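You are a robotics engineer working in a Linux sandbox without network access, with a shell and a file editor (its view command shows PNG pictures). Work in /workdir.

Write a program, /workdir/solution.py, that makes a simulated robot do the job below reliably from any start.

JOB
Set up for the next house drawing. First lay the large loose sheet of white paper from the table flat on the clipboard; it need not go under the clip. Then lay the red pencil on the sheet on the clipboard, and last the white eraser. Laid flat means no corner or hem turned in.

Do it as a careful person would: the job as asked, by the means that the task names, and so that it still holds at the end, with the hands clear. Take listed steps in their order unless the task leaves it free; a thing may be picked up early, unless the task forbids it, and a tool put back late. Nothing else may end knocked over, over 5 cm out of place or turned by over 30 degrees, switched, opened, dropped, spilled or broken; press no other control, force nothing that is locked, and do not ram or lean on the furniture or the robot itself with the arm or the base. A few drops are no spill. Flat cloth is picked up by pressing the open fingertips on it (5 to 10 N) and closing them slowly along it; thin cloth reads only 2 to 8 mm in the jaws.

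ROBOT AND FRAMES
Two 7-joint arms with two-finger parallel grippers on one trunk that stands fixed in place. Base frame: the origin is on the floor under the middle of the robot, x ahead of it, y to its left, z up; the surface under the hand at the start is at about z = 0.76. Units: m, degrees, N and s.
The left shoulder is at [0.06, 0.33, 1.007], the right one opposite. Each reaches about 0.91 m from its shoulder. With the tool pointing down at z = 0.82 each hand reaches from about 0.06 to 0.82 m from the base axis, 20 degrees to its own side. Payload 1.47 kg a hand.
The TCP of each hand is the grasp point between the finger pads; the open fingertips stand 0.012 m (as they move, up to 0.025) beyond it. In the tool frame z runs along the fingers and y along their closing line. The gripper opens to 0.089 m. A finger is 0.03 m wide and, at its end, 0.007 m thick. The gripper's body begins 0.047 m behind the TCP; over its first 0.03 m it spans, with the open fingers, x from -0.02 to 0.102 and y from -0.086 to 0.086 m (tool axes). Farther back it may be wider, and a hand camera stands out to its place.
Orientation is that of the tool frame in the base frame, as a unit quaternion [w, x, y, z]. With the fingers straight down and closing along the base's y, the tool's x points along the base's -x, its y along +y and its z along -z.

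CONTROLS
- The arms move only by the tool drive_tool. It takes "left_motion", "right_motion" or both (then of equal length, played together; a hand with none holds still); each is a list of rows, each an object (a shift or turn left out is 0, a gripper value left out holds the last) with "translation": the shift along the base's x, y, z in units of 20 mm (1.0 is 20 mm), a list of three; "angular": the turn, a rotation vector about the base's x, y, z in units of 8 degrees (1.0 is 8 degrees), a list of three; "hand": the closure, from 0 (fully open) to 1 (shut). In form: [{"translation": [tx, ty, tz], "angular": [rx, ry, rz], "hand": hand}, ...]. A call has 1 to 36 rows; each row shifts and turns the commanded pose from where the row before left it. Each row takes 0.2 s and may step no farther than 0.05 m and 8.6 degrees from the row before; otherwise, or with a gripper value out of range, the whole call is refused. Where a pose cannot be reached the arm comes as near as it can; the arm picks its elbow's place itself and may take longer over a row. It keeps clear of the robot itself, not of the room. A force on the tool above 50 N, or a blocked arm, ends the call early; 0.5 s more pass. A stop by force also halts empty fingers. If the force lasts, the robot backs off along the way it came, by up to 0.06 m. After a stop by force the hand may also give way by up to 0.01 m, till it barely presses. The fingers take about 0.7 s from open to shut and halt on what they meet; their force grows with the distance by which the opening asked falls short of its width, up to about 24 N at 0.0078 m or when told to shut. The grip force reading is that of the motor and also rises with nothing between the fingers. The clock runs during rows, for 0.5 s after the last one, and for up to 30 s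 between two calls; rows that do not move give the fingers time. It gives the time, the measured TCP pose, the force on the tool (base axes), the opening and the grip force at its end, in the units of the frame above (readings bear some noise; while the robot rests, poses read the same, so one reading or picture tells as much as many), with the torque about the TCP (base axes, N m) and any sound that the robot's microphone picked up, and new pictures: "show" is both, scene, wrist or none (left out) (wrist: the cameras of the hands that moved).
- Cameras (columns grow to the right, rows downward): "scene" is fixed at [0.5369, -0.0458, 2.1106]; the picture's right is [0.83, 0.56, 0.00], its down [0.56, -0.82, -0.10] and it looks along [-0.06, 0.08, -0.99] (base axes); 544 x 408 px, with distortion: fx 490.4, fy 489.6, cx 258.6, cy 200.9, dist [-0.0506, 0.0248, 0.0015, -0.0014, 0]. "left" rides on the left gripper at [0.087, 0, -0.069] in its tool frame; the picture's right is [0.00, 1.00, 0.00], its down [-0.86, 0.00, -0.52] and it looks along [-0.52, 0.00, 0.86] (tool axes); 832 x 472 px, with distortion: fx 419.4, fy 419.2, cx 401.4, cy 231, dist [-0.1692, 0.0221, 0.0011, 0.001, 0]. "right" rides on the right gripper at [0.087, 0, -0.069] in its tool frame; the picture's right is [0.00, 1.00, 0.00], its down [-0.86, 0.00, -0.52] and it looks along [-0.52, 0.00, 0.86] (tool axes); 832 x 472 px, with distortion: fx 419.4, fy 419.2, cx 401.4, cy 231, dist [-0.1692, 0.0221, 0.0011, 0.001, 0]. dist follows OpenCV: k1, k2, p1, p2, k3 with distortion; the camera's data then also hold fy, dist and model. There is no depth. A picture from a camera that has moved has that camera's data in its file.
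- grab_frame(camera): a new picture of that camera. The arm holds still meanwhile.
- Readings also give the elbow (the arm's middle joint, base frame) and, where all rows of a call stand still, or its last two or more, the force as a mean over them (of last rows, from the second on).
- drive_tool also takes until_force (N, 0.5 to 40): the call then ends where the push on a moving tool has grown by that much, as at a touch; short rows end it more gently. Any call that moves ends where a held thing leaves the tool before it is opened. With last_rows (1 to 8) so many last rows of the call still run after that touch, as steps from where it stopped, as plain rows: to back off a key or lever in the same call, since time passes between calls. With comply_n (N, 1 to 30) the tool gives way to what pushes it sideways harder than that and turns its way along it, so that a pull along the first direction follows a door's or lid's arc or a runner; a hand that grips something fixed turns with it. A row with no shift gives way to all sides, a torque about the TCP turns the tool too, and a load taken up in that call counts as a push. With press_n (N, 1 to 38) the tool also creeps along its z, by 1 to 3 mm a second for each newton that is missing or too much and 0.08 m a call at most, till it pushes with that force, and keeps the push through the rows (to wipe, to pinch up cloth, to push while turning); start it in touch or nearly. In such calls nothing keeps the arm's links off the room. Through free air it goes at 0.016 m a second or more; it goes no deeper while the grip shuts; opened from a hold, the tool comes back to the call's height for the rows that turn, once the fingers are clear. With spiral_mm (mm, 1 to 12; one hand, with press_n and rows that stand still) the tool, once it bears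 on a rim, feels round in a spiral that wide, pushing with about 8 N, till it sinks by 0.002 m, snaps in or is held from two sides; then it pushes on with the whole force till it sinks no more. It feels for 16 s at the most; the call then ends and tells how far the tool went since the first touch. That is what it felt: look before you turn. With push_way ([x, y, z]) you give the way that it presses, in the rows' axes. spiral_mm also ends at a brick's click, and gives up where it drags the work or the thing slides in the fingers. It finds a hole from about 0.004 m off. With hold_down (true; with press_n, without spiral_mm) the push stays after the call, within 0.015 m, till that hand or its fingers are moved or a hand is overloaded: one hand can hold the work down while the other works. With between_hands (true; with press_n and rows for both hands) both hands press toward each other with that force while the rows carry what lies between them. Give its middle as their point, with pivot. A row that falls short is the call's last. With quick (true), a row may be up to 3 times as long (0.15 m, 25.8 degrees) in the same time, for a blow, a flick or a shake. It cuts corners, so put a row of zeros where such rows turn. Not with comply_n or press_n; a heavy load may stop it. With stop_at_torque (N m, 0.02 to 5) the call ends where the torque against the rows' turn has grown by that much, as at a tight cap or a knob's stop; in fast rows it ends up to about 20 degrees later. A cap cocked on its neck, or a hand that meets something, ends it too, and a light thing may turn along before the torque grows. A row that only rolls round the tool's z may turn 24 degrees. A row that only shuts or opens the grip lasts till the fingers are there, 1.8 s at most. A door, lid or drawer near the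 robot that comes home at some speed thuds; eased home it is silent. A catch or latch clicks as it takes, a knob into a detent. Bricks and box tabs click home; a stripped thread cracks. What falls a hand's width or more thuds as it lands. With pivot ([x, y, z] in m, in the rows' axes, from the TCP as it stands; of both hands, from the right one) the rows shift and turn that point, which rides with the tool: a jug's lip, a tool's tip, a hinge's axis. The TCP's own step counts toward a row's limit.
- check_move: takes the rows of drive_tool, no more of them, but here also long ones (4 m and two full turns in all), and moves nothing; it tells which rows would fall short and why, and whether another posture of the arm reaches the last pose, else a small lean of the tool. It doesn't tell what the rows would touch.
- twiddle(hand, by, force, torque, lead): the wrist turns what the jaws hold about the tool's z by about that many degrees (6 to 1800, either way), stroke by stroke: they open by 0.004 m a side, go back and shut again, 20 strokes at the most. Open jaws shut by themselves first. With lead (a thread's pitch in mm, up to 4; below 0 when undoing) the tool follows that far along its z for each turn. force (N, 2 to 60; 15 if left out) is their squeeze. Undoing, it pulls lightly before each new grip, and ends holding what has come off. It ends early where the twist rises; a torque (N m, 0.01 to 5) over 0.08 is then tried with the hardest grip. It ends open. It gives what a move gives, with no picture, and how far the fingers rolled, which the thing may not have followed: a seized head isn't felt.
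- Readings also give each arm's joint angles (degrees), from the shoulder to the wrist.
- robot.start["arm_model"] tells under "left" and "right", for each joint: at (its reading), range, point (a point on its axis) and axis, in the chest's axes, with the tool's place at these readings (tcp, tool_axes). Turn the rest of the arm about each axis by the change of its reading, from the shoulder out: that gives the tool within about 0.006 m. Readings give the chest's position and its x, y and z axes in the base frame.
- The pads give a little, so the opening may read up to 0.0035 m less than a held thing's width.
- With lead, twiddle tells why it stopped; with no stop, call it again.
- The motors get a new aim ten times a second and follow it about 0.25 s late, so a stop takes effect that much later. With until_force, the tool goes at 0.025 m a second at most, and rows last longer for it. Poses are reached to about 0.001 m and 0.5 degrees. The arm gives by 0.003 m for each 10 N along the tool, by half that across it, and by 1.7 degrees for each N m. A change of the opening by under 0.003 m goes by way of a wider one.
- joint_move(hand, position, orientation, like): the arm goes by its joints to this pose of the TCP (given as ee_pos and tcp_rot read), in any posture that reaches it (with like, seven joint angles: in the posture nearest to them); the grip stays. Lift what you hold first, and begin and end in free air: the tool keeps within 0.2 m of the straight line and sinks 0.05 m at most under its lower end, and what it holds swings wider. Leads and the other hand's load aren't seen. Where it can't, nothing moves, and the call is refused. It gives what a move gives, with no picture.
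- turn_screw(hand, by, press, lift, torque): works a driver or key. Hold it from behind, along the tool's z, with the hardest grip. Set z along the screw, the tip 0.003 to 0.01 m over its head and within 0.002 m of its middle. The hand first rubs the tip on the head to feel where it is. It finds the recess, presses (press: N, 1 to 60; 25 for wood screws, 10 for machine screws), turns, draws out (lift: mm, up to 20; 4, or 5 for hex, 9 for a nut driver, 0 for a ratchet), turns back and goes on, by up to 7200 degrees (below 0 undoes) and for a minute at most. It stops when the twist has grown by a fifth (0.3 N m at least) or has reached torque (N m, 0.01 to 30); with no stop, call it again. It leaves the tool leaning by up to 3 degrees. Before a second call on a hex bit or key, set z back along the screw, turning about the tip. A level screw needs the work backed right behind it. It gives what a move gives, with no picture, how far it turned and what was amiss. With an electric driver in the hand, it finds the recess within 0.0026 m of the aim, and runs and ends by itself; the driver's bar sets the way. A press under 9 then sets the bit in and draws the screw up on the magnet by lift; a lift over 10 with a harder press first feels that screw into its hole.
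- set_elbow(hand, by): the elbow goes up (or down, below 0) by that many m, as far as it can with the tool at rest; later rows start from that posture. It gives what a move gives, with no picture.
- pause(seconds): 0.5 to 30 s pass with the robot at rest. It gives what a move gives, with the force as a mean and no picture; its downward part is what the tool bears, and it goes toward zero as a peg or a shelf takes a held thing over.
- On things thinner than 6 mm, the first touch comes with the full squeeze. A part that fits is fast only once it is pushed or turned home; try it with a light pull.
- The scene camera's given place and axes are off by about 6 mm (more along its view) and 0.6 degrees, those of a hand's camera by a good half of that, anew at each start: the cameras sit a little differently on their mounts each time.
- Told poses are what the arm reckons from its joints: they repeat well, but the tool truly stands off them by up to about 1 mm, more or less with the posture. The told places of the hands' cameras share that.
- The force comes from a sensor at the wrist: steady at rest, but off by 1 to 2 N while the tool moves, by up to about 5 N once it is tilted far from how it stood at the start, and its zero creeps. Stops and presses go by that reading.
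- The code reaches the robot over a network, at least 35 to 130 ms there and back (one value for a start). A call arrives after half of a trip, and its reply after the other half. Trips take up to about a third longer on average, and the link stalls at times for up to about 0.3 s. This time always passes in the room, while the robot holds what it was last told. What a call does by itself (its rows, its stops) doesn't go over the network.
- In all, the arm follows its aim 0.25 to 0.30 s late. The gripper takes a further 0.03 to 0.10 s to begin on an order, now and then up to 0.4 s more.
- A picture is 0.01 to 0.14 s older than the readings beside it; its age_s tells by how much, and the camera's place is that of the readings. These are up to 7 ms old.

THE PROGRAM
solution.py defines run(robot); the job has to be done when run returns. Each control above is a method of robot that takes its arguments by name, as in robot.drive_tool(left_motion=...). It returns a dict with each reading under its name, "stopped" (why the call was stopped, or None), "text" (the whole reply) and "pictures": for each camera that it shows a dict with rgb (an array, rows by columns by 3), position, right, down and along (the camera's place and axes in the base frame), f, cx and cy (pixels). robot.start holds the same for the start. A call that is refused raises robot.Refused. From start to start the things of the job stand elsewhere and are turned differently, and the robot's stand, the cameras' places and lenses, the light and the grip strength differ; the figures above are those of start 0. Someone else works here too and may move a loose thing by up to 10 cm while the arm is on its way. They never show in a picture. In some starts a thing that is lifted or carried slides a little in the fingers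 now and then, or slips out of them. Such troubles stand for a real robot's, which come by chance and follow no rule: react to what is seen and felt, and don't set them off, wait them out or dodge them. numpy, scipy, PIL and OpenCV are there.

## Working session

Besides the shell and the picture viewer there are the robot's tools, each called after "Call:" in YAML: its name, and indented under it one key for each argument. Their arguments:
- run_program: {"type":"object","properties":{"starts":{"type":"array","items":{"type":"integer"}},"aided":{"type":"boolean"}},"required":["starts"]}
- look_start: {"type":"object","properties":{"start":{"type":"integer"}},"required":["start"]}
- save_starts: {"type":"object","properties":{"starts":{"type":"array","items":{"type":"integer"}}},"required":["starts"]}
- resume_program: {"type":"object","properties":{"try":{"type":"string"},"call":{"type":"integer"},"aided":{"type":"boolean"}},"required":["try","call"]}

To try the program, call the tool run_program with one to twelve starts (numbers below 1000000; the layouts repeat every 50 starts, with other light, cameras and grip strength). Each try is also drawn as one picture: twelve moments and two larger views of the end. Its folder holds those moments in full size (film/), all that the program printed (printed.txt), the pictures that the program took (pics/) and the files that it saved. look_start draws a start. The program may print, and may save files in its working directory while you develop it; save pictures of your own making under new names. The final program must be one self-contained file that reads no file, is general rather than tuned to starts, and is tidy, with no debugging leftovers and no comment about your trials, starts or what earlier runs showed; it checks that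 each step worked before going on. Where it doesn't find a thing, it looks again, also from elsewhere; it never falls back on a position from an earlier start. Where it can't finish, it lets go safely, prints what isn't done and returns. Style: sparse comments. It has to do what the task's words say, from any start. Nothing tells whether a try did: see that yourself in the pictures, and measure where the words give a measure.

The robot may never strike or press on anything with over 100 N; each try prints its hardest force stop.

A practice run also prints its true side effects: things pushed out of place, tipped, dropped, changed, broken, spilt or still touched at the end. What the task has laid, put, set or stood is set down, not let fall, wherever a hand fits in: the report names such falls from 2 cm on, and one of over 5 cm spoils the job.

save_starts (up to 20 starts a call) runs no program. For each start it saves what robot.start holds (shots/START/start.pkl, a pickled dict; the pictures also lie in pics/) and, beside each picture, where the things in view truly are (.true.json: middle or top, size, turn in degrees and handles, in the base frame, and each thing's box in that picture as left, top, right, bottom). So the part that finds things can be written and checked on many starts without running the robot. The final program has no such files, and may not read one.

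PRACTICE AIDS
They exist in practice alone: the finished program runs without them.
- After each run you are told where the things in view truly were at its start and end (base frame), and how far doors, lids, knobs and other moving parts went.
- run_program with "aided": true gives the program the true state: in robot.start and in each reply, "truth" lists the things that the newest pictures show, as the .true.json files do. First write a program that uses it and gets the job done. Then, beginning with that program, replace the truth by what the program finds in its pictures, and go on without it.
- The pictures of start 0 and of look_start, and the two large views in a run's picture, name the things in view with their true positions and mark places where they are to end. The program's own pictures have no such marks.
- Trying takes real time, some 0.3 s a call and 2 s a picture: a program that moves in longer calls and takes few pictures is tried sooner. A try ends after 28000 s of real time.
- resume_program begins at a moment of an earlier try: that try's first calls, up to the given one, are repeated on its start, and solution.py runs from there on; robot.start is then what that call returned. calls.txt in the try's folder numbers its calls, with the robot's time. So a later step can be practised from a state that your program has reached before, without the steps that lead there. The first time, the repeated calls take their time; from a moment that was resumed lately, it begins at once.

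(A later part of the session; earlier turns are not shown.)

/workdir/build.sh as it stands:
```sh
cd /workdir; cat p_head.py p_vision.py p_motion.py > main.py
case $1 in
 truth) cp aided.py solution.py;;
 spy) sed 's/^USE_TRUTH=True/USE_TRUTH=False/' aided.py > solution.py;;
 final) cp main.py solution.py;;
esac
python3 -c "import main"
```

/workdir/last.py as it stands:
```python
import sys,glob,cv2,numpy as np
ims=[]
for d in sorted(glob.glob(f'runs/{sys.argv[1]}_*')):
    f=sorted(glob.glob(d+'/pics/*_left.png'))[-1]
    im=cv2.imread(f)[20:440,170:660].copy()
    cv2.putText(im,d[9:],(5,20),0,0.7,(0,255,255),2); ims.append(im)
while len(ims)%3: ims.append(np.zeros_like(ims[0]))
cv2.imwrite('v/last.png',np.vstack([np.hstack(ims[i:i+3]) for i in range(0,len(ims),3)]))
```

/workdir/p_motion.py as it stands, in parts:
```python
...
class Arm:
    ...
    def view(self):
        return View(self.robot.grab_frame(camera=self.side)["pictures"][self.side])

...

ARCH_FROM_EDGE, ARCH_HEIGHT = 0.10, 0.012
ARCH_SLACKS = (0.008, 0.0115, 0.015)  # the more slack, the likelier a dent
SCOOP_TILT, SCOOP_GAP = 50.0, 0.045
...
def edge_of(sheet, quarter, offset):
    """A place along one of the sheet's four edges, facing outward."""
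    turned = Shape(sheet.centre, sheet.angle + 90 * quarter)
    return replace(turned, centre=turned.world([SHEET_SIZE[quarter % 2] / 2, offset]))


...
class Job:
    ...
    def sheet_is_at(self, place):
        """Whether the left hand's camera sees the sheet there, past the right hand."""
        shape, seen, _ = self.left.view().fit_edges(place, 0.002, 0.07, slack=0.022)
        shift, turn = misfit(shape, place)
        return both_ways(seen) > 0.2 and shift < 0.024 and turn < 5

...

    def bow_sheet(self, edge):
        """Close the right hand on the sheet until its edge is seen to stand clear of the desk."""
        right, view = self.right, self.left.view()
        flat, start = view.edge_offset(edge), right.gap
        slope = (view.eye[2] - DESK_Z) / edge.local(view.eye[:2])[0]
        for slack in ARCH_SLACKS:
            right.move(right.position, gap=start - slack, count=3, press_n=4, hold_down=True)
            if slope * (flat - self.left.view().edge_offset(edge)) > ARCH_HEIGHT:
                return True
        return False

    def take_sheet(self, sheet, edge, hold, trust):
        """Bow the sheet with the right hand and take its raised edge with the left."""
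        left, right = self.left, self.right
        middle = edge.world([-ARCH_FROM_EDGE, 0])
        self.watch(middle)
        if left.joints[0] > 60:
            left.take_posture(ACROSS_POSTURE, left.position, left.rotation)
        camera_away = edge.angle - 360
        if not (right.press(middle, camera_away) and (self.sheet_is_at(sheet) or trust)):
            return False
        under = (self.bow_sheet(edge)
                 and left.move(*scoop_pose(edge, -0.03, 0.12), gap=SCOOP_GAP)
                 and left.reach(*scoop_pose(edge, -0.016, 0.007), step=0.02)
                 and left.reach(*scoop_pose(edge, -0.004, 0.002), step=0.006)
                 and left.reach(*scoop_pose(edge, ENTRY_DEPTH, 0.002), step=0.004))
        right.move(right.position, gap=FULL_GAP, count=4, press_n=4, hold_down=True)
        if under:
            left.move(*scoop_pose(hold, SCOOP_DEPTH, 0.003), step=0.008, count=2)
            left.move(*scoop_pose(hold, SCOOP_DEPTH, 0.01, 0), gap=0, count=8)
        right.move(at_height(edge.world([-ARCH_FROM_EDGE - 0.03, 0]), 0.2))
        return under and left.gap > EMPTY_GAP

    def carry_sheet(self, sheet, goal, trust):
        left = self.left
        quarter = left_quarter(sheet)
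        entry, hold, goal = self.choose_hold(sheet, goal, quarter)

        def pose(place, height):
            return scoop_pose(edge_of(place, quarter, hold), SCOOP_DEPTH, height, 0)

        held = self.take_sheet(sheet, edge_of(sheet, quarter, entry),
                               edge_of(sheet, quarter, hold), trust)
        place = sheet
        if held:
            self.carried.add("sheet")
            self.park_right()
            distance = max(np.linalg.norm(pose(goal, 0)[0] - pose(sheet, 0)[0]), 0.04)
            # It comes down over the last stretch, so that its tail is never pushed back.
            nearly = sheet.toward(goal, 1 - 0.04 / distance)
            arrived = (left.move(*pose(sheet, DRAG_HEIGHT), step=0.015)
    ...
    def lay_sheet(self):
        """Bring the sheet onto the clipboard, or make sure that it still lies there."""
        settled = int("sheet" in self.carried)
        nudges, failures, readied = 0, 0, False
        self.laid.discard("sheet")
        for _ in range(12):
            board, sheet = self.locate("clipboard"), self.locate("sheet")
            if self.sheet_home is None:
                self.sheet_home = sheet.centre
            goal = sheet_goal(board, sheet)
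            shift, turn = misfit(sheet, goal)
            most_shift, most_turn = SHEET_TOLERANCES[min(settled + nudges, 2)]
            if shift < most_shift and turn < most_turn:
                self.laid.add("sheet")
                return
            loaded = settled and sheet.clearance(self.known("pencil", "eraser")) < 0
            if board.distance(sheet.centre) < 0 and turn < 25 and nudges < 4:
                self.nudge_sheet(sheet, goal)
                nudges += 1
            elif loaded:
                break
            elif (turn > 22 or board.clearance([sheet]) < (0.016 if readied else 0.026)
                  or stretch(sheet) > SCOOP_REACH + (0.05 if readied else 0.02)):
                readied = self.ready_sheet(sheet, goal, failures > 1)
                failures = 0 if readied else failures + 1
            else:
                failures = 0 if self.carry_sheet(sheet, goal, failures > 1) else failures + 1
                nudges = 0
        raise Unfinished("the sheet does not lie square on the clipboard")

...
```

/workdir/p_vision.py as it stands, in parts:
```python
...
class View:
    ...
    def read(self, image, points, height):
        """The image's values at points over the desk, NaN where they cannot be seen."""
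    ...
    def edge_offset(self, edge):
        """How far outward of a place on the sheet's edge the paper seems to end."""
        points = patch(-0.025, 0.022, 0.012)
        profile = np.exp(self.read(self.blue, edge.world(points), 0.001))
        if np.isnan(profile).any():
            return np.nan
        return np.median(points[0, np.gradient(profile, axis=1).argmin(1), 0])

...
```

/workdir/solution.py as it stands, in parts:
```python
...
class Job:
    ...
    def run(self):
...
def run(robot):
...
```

```bash
cd /workdir && python3 - <<'E'
s=open('p_motion.py').read()
def rep(a,b):
    global s
    assert s.count(a)==1,(a,s.count(a))
    s=s.replace(a,b)
rep("ARCH_FROM_EDGE, ARCH_HEIGHT = 0.10, 0.012\n","ARCH_FROM_EDGE, LOW_ARCH, HIGH_ARCH = 0.10, 0.012, 0.0155\n")
rep("def bow_sheet(self, edge):","def bow_sheet(self, edge, wanted):")
rep("""            if slope * (flat - self.left.view().edge_offset(edge)) > ARCH_HEIGHT:
                return True
        return False
""","""            height = slope * (flat - self.left.view().edge_offset(edge))
            if height > wanted:
                break
        return height > LOW_ARCH
""")
rep("def take_sheet(self, sheet, edge, hold, trust):","def take_sheet(self, sheet, edge, hold, failures):")
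rep("(self.sheet_is_at(sheet) or trust)):","(self.sheet_is_at(sheet) or failures > 1)):")
rep("under = (self.bow_sheet(edge)\n","under = (self.bow_sheet(edge, HIGH_ARCH if failures else LOW_ARCH)\n")
rep("def carry_sheet(self, sheet, goal, trust):","def carry_sheet(self, sheet, goal, failures):")
rep("edge_of(sheet, quarter, hold), trust)","edge_of(sheet, quarter, hold), failures)")
rep("self.carry_sheet(sheet, goal, failures > 1)","self.carry_sheet(sheet, goal, failures)")
open('p_motion.py','w').write(s)
E
tail -c 120 p_vision.py | cat -A | tail -3
printf '\n\n' >> p_vision.py
sh build.sh final && diff v/final_3.py solution.py; python3 -m pyflakes solution.py 2>&1 | head; grep -n "ARCH_HEIGHT" *.py | head
```

```text
elf.green - self.red > 0.2) & (self.blue - self.green < 0.3)$
        return self.disc(turquoise, LAMP_RADIUS, (0.015,))$
402a403,404
> 
> 
555c557
< ARCH_FROM_EDGE, ARCH_HEIGHT = 0.10, 0.012
---
> ARCH_FROM_EDGE, LOW_ARCH, HIGH_ARCH = 0.10, 0.012, 0.0155
819c821
<     def bow_sheet(self, edge):
---
>     def bow_sheet(self, edge, wanted):
826,828c828,831
<             if slope * (flat - self.left.view().edge_offset(edge)) > ARCH_HEIGHT:
<                 return True
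<         return False
---
>             height = slope * (flat - self.left.view().edge_offset(edge))
>             if height > wanted:
>                 break
>         return height > LOW_ARCH
830c833
<     def take_sheet(self, sheet, edge, hold, trust):
---
>     def take_sheet(self, sheet, edge, hold, failures):
838c841
<         if not (right.press(middle, camera_away) and (self.sheet_is_at(sheet) or trust)):
---
>         if not (right.press(middle, camera_away) and (self.sheet_is_at(sheet) or failures > 1)):
840c843
<         under = (self.bow_sheet(edge)
---
>         under = (self.bow_sheet(edge, HIGH_ARCH if failures else LOW_ARCH)
852c855
<     def carry_sheet(self, sheet, goal, trust):
---
>     def carry_sheet(self, sheet, goal, failures):
861c864
<                                edge_of(sheet, quarter, hold), trust)
---
>                                edge_of(sheet, quarter, hold), failures)
912c915
<                 failures = 0 if self.carry_sheet(sheet, goal, failures > 1) else failures + 1
---
>                 failures = 0 if self.carry_sheet(sheet, goal, failures) else failures + 1
python3.13: No module named pyflakes
```

```bash
cd /workdir && sh build.sh spy && cat solution.py | head -30 && grep -n "^def run" -A25 solution.py | head -50
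```

```text
import sys,json; sys.path.insert(0,'/workdir')
import numpy as np
import main as M
USE_TRUTH=False
LOG=open('log.txt','w') if __name__!='aided' else None
def log(*a): print(*a,file=LOG,flush=True)
def T(p):
    return {(o['name']+('_top' if 'top' in o else '')):o for o in p['truth']}
def true_shape(name,t):
    key={'sheet':'scrap paper sheet','clipboard':'clipboard','pencil':'two B pencil','eraser':'eraser','pot':'pencil pot','lamp':'drawing lamp'}[name]
    o=t.get(key)
    if not o: return None
    c=np.array(o['centre'][:2])
    if name=='sheet':
        k=np.array(o['own_corners'])[:,:2]; e=k[3]-k[0]+k[2]-k[1]
        return M.Shape(k.mean(0),np.degrees(np.arctan2(e[1],e[0])),M.SHEET_SIZE)
    if name=='pot': return M.Shape(c,radius=M.POT_RADIUS)
    if name=='lamp': return M.Shape(c,radius=M.LAMP_RADIUS)
    return M.Shape(c,o['yaw'],{'clipboard':M.BOARD_SIZE,'pencil':M.PENCIL_SIZE,'eraser':M.ERASER_SIZE}[name])
class Spy:
    def __init__(s,r): s.r=r; s.start=r.start; s.Refused=r.Refused; s.n=0; s.prev={}
    def __getattr__(s,name):
        f=getattr(s.r,name)
        def g(**k):
            l=f(**k); s.n+=1
            fr=sys._getframe(1); st=[]
            while fr and fr.f_code.co_name!='run':
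                if fr.f_code.co_name not in('follow','move','<genexpr>','<listcomp>'): st.append(fr.f_code.co_name)
                fr=fr.f_back
            st='/'.join(st[::-1])
51:def run(robot):
52-    find=M.Job.find
53-    def spy_find(self,view,name):
54-        s=find(self,view,name); g=true_shape(name,T(view.camera)) if view.camera.get('truth') else None
55-        log('   ? ',name,'NONE' if not s else f"{s.centre.round(3)} {s.angle:.1f} s{s.score:.2f}", f"err {((s.centre-g.centre)*1000).round(0)} {M.wrap(s.angle-g.angle,360 if name=='clipboard' else 180):.1f}" if s and g else '')
56-        return s
57-    M.Job.find=spy_find
58-    at=M.Job.sheet_is_at
59-    def spy_at(self,p):
60-        r=at(self,p); log('   ?  sheet_is_at',r); return r
61-    M.Job.sheet_is_at=spy_at
62-    eo=M.View.edge_offset
63-    def spy_eo(self,e):
64-        r=eo(self,e); log('   ?  edge_offset %.4f slope %.2f'%(r,(self.eye[2]-0.76)/e.local(self.eye[:2])[0])); return r
65-    M.View.edge_offset=spy_eo
66-    cg=M.Job.choose_grasp
67-    def spy_cg(self,n,i):
68-        g=cg(self,n,i); log('   ?  grasp',n,'off %.3f'%i.local(g.point)[0],'yaw %.0f'%g.yaw,'tilt',g.tilt,'w',g.width); return g
69-    M.Job.choose_grasp=spy_cg
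70-    sv=M.Job.survey
71-    def spy_sv(self):
72-        sv(self); log('   ?  survey',{n:(s.centre.round(3).tolist(),round(float(s.score),2)) for n,s in self.seen.items()},len(self.clutter))
73-    M.Job.survey=spy_sv
74-    try: M.run(Spy(robot))
75-    finally: M.Job.choose_grasp=cg; M.Job.find=find; M.Job.sheet_is_at=at; M.Job.survey=sv; M.View.edge_offset=eo
```

```bash
cd /workdir && python3 - <<'E'
s=open('solution.py').read()
s=s.replace("def run(robot):\n","""def run(robot):
    if not hasattr(M.Job,'_take'): M.Job._take=M.Job.take_sheet
    def first_fails(self,sheet,edge,hold,failures):
        if not getattr(self,'tried',False):
            self.tried=True; return False
        log('   ?  take with failures',failures)
        return M.Job._take(self,sheet,edge,hold,failures)
    M.Job.take_sheet=first_fails
""")
open('solution.py','w').write(s)
E
```

```text
(no output)
```

Call:
run_program:
  starts: [287,46,251,268,162,157]
  aided: true

```text
start 287: the program ran to its end; ended at 215 s after 124 calls; force stops 0; side effects: none; picture: runs/054_start287/film.png
truly, at the start (base frame, m): scrap paper sheet middle [0.43, -0.24, 0.76], its own corners [[0.323, -0.387, 0.76], [0.533, -0.39, 0.76], [0.537, -0.093, 0.76], [0.327, -0.09, 0.76]], 100% lying open; clipboard top [0.484, 0.062, 0.763], turned -90.0 degrees; two B pencil middle [0.287, 0.44, 0.764], turned 50.0 degrees; eraser middle [0.34, 0.014, 0.766], turned -60.0 degrees; wire clip middle [0.489, 0.2, 0.765], turned to -0.8 degrees (shut -1.0, open 75.0); pencil pot middle [0.615, 0.307, 0.81], turned -90.0 degrees; clipboard middle [0.488, 0.085, 0.764], turned -90.0 degrees; lamp head middle [0.55, 0.614, 1.061], turned to 0.0 degrees (shut -25.0, open 20.0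)
truly, at the end (base frame, m): scrap paper sheet middle [0.49, 0.067, 0.764], its own corners [[0.385, -0.082, 0.763], [0.595, -0.081, 0.763], [0.595, 0.216, 0.769], [0.385, 0.215, 0.77]], 100% lying open; clipboard top [0.484, 0.062, 0.763], turned -90.0 degrees; two B pencil middle [0.521, 0.077, 0.767], turned 90.0 degrees; eraser middle [0.459, 0.072, 0.769], turned -89.0 degrees; clipboard middle [0.488, 0.085, 0.764], turned -90.0 degrees; hard pencil middle [0.508, -0.5, 0.764], turned -8.0 degrees; soft pencil middle [0.503, -0.535, 0.764], turned 3.0 degrees; pencil pot middle [0.615, 0.307, 0.81], turned -90.0 degrees; colour pencil middle [0.708, -0.4, 0.764], turned -2.0 degrees; colour pencil middle [0.698, -0.435, 0.764], turned 1.0 degrees
truly, parts that move: wire clip turns from -1 (shut) to 75 (open) degrees: -0.8 at the start, -0.8 to -0.8 on the way, -0.8 at the end; lamp head turns from -25 (shut) to 20 (open) degrees: 0 at the start, 0 to 0 on the way, 0 at the end; shavings drawer slides from 0 (shut) to 50 (open) mm: 0 at the start, 0 to 0 on the way, 0 at the end; lamp switch turns from -10 (shut) to 10 (open) degrees: 10 at the start, 10 to 10 on the way, 10 at the end; ink pad lid turns from 0 (shut) to 172 (open) degrees: 172 at the start, 172 to 172 on the way, 172 at the end

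start 46: the program ran to its end; ended at 266 s after 151 calls; force stops 0; side effects: none; picture: runs/054_start46/film.png
truly, at the start (base frame, m): scrap paper sheet middle [0.423, -0.34, 0.76], its own corners [[0.31, -0.482, 0.76], [0.52, -0.494, 0.76], [0.536, -0.197, 0.76], [0.327, -0.185, 0.76]], 100% lying open; clipboard top [0.387, -0.073, 0.763], turned 174.0 degrees; two B pencil middle [0.403, 0.251, 0.764], turned 159.0 degrees; eraser middle [0.352, 0.112, 0.766], turned 45.0 degrees; pencil pot middle [0.559, 0.207, 0.81], turned -90.0 degrees; wire clip middle [0.524, -0.092, 0.765], turned to -0.8 degrees (shut -1.0, open 75.0); long ruler middle [0.69, -0.09, 0.761], turned 88.0 degrees; clipboard middle [0.41, -0.079, 0.764], turned 174.0 degrees; art brush middle [0.752, -0.12, 0.765], turned -87.0 degrees; tumbler middle [0.837, -0.3, 0.806], turned -90.0 degrees; colour pencil middle [0.652, -0.5, 0.764], turned -2.0 degrees; broad set square middle [0.725, 0.269, 0.761], turned -82.0 degrees; colour pencil middle [0.642, -0.535, 0.764], turned 1.0 degrees; paint box middle [0.793, -0.46, 0.766], turned -90.0 degrees; sponge middle [0.852, -0.08, 0.776]; ink pad middle [0.794, 0.09, 0.767], turned -90.0 degrees
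truly, at the end (base frame, m): scrap paper sheet middle [0.387, -0.076, 0.764], its own corners [[0.522, -0.197, 0.768], [0.547, 0.011, 0.769], [0.252, 0.046, 0.763], [0.227, -0.163, 0.763]], 100% lying open; clipboard top [0.387, -0.073, 0.763], turned 174.0 degrees; two B pencil middle [0.417, -0.074, 0.767], turned -97.0 degrees; eraser middle [0.357, -0.071, 0.769], turned 83.0 degrees; clipboard middle [0.41, -0.079, 0.764], turned 174.0 degrees; hard pencil middle [0.452, -0.6, 0.764], turned -8.0 degrees; soft pencil middle [0.447, -0.635, 0.764], turned 3.0 degrees; pencil pot middle [0.559, 0.207, 0.81], turned -90.0 degrees; colour pencil middle [0.652, -0.5, 0.764], turned -2.0 degrees; colour pencil middle [0.642, -0.535, 0.764], turned 1.0 degrees
truly, parts that move: wire clip turns from -1 (shut) to 75 (open) degrees: -0.8 at the start, -0.8 to -0.8 on the way, -0.8 at the end; lamp switch turns from -10 (shut) to 10 (open) degrees: 10 at the start, 10 to 10 on the way, 10 at the end; lamp head turns from -25 (shut) to 20 (open) degrees: 0 at the start, 0 to 0 on the way, 0 at the end; shavings drawer slides from 0 (shut) to 50 (open) mm: 0 at the start, 0 to 0 on the way, 0 at the end

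start 251: the program ran to its end; ended at 230 s after 129 calls; force stops 0; side effects: none; picture: runs/054_start251/film.png
truly, at the start (base frame, m): scrap paper sheet middle [0.48, -0.29, 0.76], its own corners [[0.373, -0.437, 0.76], [0.583, -0.44, 0.76], [0.587, -0.143, 0.76], [0.377, -0.14, 0.76]], 100% lying open; clipboard top [0.553, 0.007, 0.763], turned 166.0 degrees; two B pencil middle [0.56, 0.176, 0.764], turned 176.0 degrees; eraser middle [0.495, 0.264, 0.766], turned -23.0 degrees; lamp head middle [0.6, 0.564, 1.061], turned to 0.0 degrees (shut -25.0, open 20.0); pencil pot middle [0.68, 0.257, 0.81], turned -90.0 degrees; clipboard middle [0.575, -0.002, 0.764], turned 166.0 degrees; lamp switch middle [0.568, 0.557, 0.793], turned to 10.0 degrees (shut -10.0, open 10.0); wire clip middle [0.686, -0.03, 0.765], turned to -0.8 degrees (shut -1.0, open 75.0); drawing lamp middle [0.6, 0.585, 0.922], turned -90.0 degrees
truly, at the end (base frame, m): scrap paper sheet middle [0.55, -0.002, 0.764], its own corners [[0.671, -0.137, 0.768], [0.718, 0.067, 0.77], [0.429, 0.134, 0.763], [0.382, -0.071, 0.763]], 100% lying open; clipboard top [0.553, 0.007, 0.763], turned 166.0 degrees; two B pencil middle [0.58, -0.005, 0.767], turned -102.0 degrees; eraser middle [0.518, 0.006, 0.769], turned -103.0 degrees; clipboard middle [0.575, -0.002, 0.764], turned 166.0 degrees; hard pencil middle [0.573, -0.55, 0.764], turned -8.0 degrees; soft pencil middle [0.568, -0.585, 0.764], turned 3.0 degrees
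truly, parts that move: lamp head turns from -25 (shut) to 20 (open) degrees: 0 at the start, 0 to 0 on the way, 0 at the end; lamp switch turns from -10 (shut) to 10 (open) degrees: 10 at the start, 10 to 10 on the way, 10 at the end; wire clip turns from -1 (shut) to 75 (open) degrees: -0.8 at the start, -0.8 to -0.8 on the way, -0.8 at the end; shavings drawer slides from 0 (shut) to 50 (open) mm: 0 at the start, 0 to 0 on the way, 0 at the end; ink pad lid turns from 0 (shut) to 172 (open) degrees: 172 at the start, 172 to 172 on the way, 172 at the end

start 268: the program ran to its end; ended at 198 s after 113 calls; force stops 0; side effects: none; picture: runs/054_start268/film.png
truly, at the start (base frame, m): scrap paper sheet middle [0.43, -0.29, 0.76], its own corners [[0.323, -0.437, 0.76], [0.533, -0.44, 0.76], [0.537, -0.143, 0.76], [0.327, -0.14, 0.76]], 100% lying open; clipboard top [0.536, -0.01, 0.763], turned -2.0 degrees; two B pencil middle [0.325, 0.291, 0.764], turned -30.0 degrees; eraser middle [0.228, 0.142, 0.766], turned -95.0 degrees; wire clip middle [0.399, 0.001, 0.765], turned to -0.8 degrees (shut -1.0, open 75.0); clipboard middle [0.513, -0.005, 0.764], turned -2.0 degrees; pencil pot middle [0.605, 0.257, 0.81], turned -90.0 degrees; lamp head middle [0.55, 0.564, 1.061], turned to 0.0 degrees (shut -25.0, open 20.0); long ruler middle [0.736, -0.04, 0.761], turned 88.0 degrees; art brush middle [0.798, -0.07, 0.765], turned -87.0 degrees; lamp switch middle [0.518, 0.557, 0.793], turned to 10.0 degrees (shut -10.0, open 10.0)
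truly, at the end (base frame, m): scrap paper sheet middle [0.539, -0.004, 0.764], its own corners [[0.393, 0.105, 0.768], [0.387, -0.105, 0.769], [0.684, -0.113, 0.763], [0.69, 0.097, 0.763]], 100% lying open; clipboard top [0.536, -0.01, 0.763], turned -2.0 degrees; two B pencil middle [0.567, 0.001, 0.767], turned -92.0 degrees; eraser middle [0.508, 0.001, 0.769], turned -91.0 degrees; clipboard middle [0.513, -0.005, 0.764], turned -2.0 degrees; wire clip middle [0.399, 0.001, 0.765], turned to -0.8 degrees (shut -1.0, open 75.0); hard pencil middle [0.498, -0.55, 0.764], turned -8.0 degrees; soft pencil middle [0.493, -0.585, 0.764], turned 3.0 degrees; pencil pot middle [0.605, 0.257, 0.81], turned -90.0 degrees; long ruler middle [0.736, -0.04, 0.761], turned 88.0 degrees; colour pencil middle [0.698, -0.45, 0.764], turned -2.0 degrees
truly, parts that move: wire clip turns from -1 (shut) to 75 (open) degrees: -0.8 at the start, -0.8 to -0.8 on the way, -0.8 at the end; lamp head turns from -25 (shut) to 20 (open) degrees: 0 at the start, 0 to 0 on the way, 0 at the end; lamp switch turns from -10 (shut) to 10 (open) degrees: 10 at the start, 10 to 10 on the way, 10 at the end; ink pad lid turns from 0 (shut) to 172 (open) degrees: 172 at the start, 172 to 172 on the way, 172 at the end

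start 162: the program ran to its end; ended at 208 s after 116 calls; force stops 0; side effects: none; picture: runs/054_start162/film.png
truly, at the start (base frame, m): scrap paper sheet middle [0.43, -0.24, 0.76], its own corners [[0.323, -0.387, 0.76], [0.533, -0.39, 0.76], [0.537, -0.093, 0.76], [0.327, -0.09, 0.76]], 100% lying open; clipboard top [0.518, 0.086, 0.763], turned 180.0 degrees; two B pencil middle [0.514, 0.491, 0.764], turned 134.0 degrees; eraser middle [0.239, 0.319, 0.766], turned 85.0 degrees; clipboard middle [0.541, 0.082, 0.764], turned 180.0 degrees; lamp head middle [0.55, 0.614, 1.061], turned to 0.0 degrees (shut -25.0, open 20.0); pencil pot middle [0.657, 0.337, 0.81], turned -90.0 degrees; wire clip middle [0.656, 0.08, 0.765], turned to -0.8 degrees (shut -1.0, open 75.0)
truly, at the end (base frame, m): scrap paper sheet middle [0.524, 0.087, 0.764], its own corners [[0.671, -0.019, 0.769], [0.673, 0.191, 0.769], [0.376, 0.193, 0.763], [0.375, -0.017, 0.763]], 100% lying open; clipboard top [0.518, 0.086, 0.763], turned 180.0 degrees; two B pencil middle [0.555, 0.09, 0.767], turned 90.0 degrees; eraser middle [0.497, 0.087, 0.769], turned 90.0 degrees; clipboard middle [0.541, 0.082, 0.764], turned 180.0 degrees; hard pencil middle [0.55, -0.47, 0.764], turned -8.0 degrees; soft pencil middle [0.545, -0.505, 0.764], turned 3.0 degrees; pencil pot middle [0.657, 0.337, 0.81], turned -90.0 degrees
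truly, parts that move: lamp head turns from -25 (shut) to 20 (open) degrees: 0 at the start, 0 to 0 on the way, 0 at the end; wire clip turns from -1 (shut) to 75 (open) degrees: -0.8 at the start, -0.8 to -0.8 on the way, -0.8 at the end; shavings drawer slides from 0 (shut) to 50 (open) mm: 0 at the start, 0 to 0 on the way, 0 at the end; lamp switch turns from -10 (shut) to 10 (open) degrees: 10 at the start, 10 to 10 on the way, 10 at the end; ink pad lid turns from 0 (shut) to 172 (open) degrees: 172 at the start, 172 to 172 on the way, 172 at the end; tin lid turns from 0 (shut) to 110 (open) degrees: -0 at the start, -0 to -0 on the way, -0 at the end

start 157: the program ran to its end; ended at 212 s after 127 calls; force stops 0; side effects: none; picture: runs/054_start157/film.png
truly, at the start (base frame, m): scrap paper sheet middle [0.43, -0.34, 0.76], its own corners [[0.323, -0.487, 0.76], [0.533, -0.49, 0.76], [0.537, -0.193, 0.76], [0.327, -0.19, 0.76]], 100% lying open; clipboard top [0.478, -0.016, 0.763], turned 0.0 degrees; two B pencil middle [0.301, 0.196, 0.764], turned 167.0 degrees; eraser middle [0.219, -0.097, 0.766], turned -97.0 degrees; pencil pot middle [0.53, 0.207, 0.81], turned -90.0 degrees; clipboard middle [0.455, -0.012, 0.764], turned 0.0 degrees; wire clip middle [0.34, -0.011, 0.765], turned to -0.8 degrees (shut -1.0, open 75.0); long ruler middle [0.661, -0.09, 0.761], turned 88.0 degrees; broad set square middle [0.696, 0.269, 0.761], turned -82.0 degrees; ink pad middle [0.765, 0.09, 0.767], turned -90.0 degrees; art brush middle [0.723, -0.12, 0.765], turned -87.0 degrees
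truly, at the end (base frame, m): scrap paper sheet middle [0.476, -0.016, 0.764], its own corners [[0.326, 0.087, 0.769], [0.329, -0.123, 0.769], [0.626, -0.119, 0.763], [0.623, 0.091, 0.763]], 100% lying open; clipboard top [0.478, -0.016, 0.763], turned 0.0 degrees; two B pencil middle [0.509, -0.015, 0.767], turned -89.0 degrees; eraser middle [0.448, -0.017, 0.769], turned -89.0 degrees; clipboard middle [0.455, -0.012, 0.764], turned 0.0 degrees; pencil pot middle [0.53, 0.207, 0.81], turned -90.0 degrees; hard pencil middle [0.423, -0.6, 0.764], turned -8.0 degrees; colour pencil middle [0.623, -0.5, 0.764], turned -2.0 degrees; soft pencil middle [0.418, -0.635, 0.764], turned 3.0 degrees; colour pencil middle [0.613, -0.535, 0.764], turned 1.0 degrees; long ruler middle [0.661, -0.09, 0.761], turned 88.0 degrees
truly, parts that move: wire clip turns from -1 (shut) to 75 (open) degrees: -0.8 at the start, -0.8 to -0.8 on the way, -0.8 at the end; lamp switch turns from -10 (shut) to 10 (open) degrees: 10 at the start, 10 to 10 on the way, 10 at the end; lamp head turns from -25 (shut) to 20 (open) degrees: 0 at the start, 0 to 0 on the way, 0 at the end; paint box lid turns from 0 (shut) to 172 (open) degrees: 172 at the start, 172 to 172 on the way, 172 at the end; ink pad lid turns from 0 (shut) to 172 (open) degrees: 172 at the start, 172 to 172 on the way, 172 at the end
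```

```bash
cd /workdir && sh build.sh final && sh odd.sh 054 | cut -c1-400; python3 last.py 054; head -c 300 solution.py
```

```text
== runs/054_start157 
  e-0.0020; e-0.0110; pencil off 0.000 yaw -12 tilt 0 w 0.008; MISS; pencil off 0.000 yaw -12 tilt 0 w 0.008; down0.7926; eraser off 0.000 yaw 83 tilt 0 w 0.02; down0.7906; JM120 | min ez 1.12
== runs/054_start162 
  e0.0040; e-0.0020; e-0.0050; pencil off -0.013 yaw 134 tilt 0 w 0.008; down0.793; refused; refused; eraser off 0.000 yaw 86 tilt -20 w 0.02; down0.7964; JM109 | min ez 1.06
== runs/054_start251 
  JM32; e0.0020; e-0.0050; pencil off 0.000 yaw -2 tilt 0 w 0.008; MISS; ERR:pencil [0.461 0.202] 178.0 s1.00 err [-8. -3.] 2.0; pencil off 0.000 yaw -2 tilt 0 w 0.008; down0.7924; eraser off 0.000 yaw 157 tilt 0 w 0.02; down0.7909; JM120 | min ez 1.04
== runs/054_start268 
  e0.0040; e-0.0030; e-0.0040; JM65; pencil off 0.000 yaw 149 tilt 0 w 0.008; down0.7935; eraser off 0.000 yaw 85 tilt 0 w 0.02; down0.793; ERR:pencil [0.569 0.009] 88.2 s1.00 err [2. 8.] 0.2 | min ez 1.09
== runs/054_start287 
  e0.0010; e-0.0080; pencil off 0.000 yaw 51 tilt 0 w 0.008; MISS; pencil off 0.000 yaw 50 tilt 7 w 0.008; down0.8006; down0.8012; down0.7941; eraser off 0.000 yaw 120 tilt 0 w 0.02; down0.793 | min ez 1.05
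== runs/054_start46 
  JM15; ERR:sheet [ 0.42 -0.352] 86.8 s0.86 err [ -4. -12.] -0.0; SHORT@32 69.5 lay_sheet/ready_sheet/glide; e0.0100; e0.0020; e0.0000; NUDGE; pencil off 0.000 yaw -20 tilt 0 w 0.008; SLIP@92; pencil off 0.000 yaw -9 tilt 0 w 0.008; down0.7922; eraser off 0.000 yaw 45 tilt 0 w 0.02; down0.7923 | min ez 1.08
"""Lay the sheet flat on the clipboard, then the red pencil and the eraser on it.

Pinching would crease the paper, so the right hand only bows it into a low arch,
and the left hand slips a finger under the arch and carries the sheet by its edge.
"""
from contextlib import suppress
from dataclasses 
```

View /workdir/v/last.png

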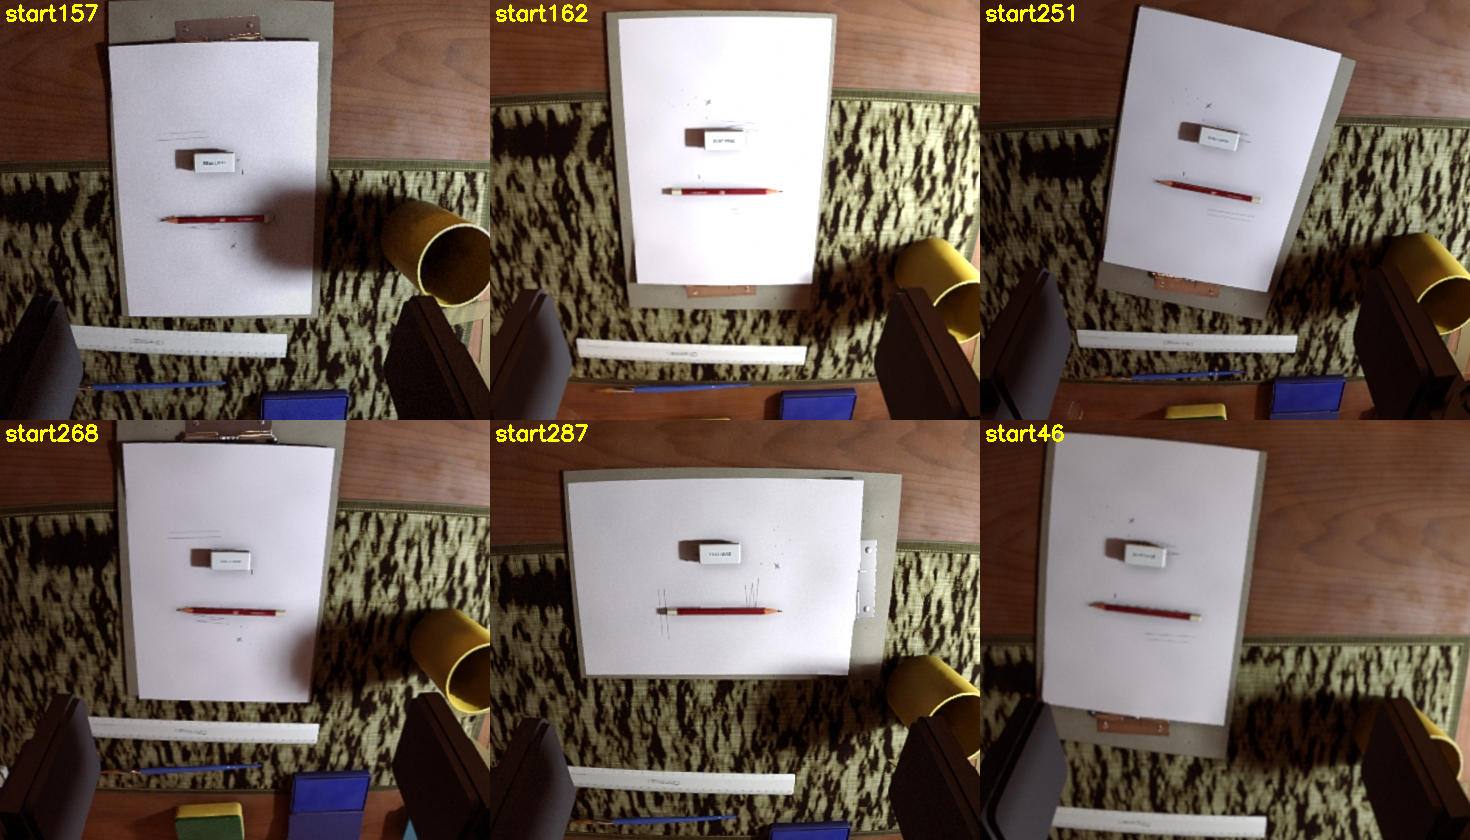

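```bash
cd /workdir && cmp solution.py main.py && cp solution.py v/final_4.py && for f in head vision motion; do cp p_$f.py v/p_${f}_4.py; done; grep -n "open(\|truth\|import main\|sys.path" solution.py
```

```text
(no output)
```

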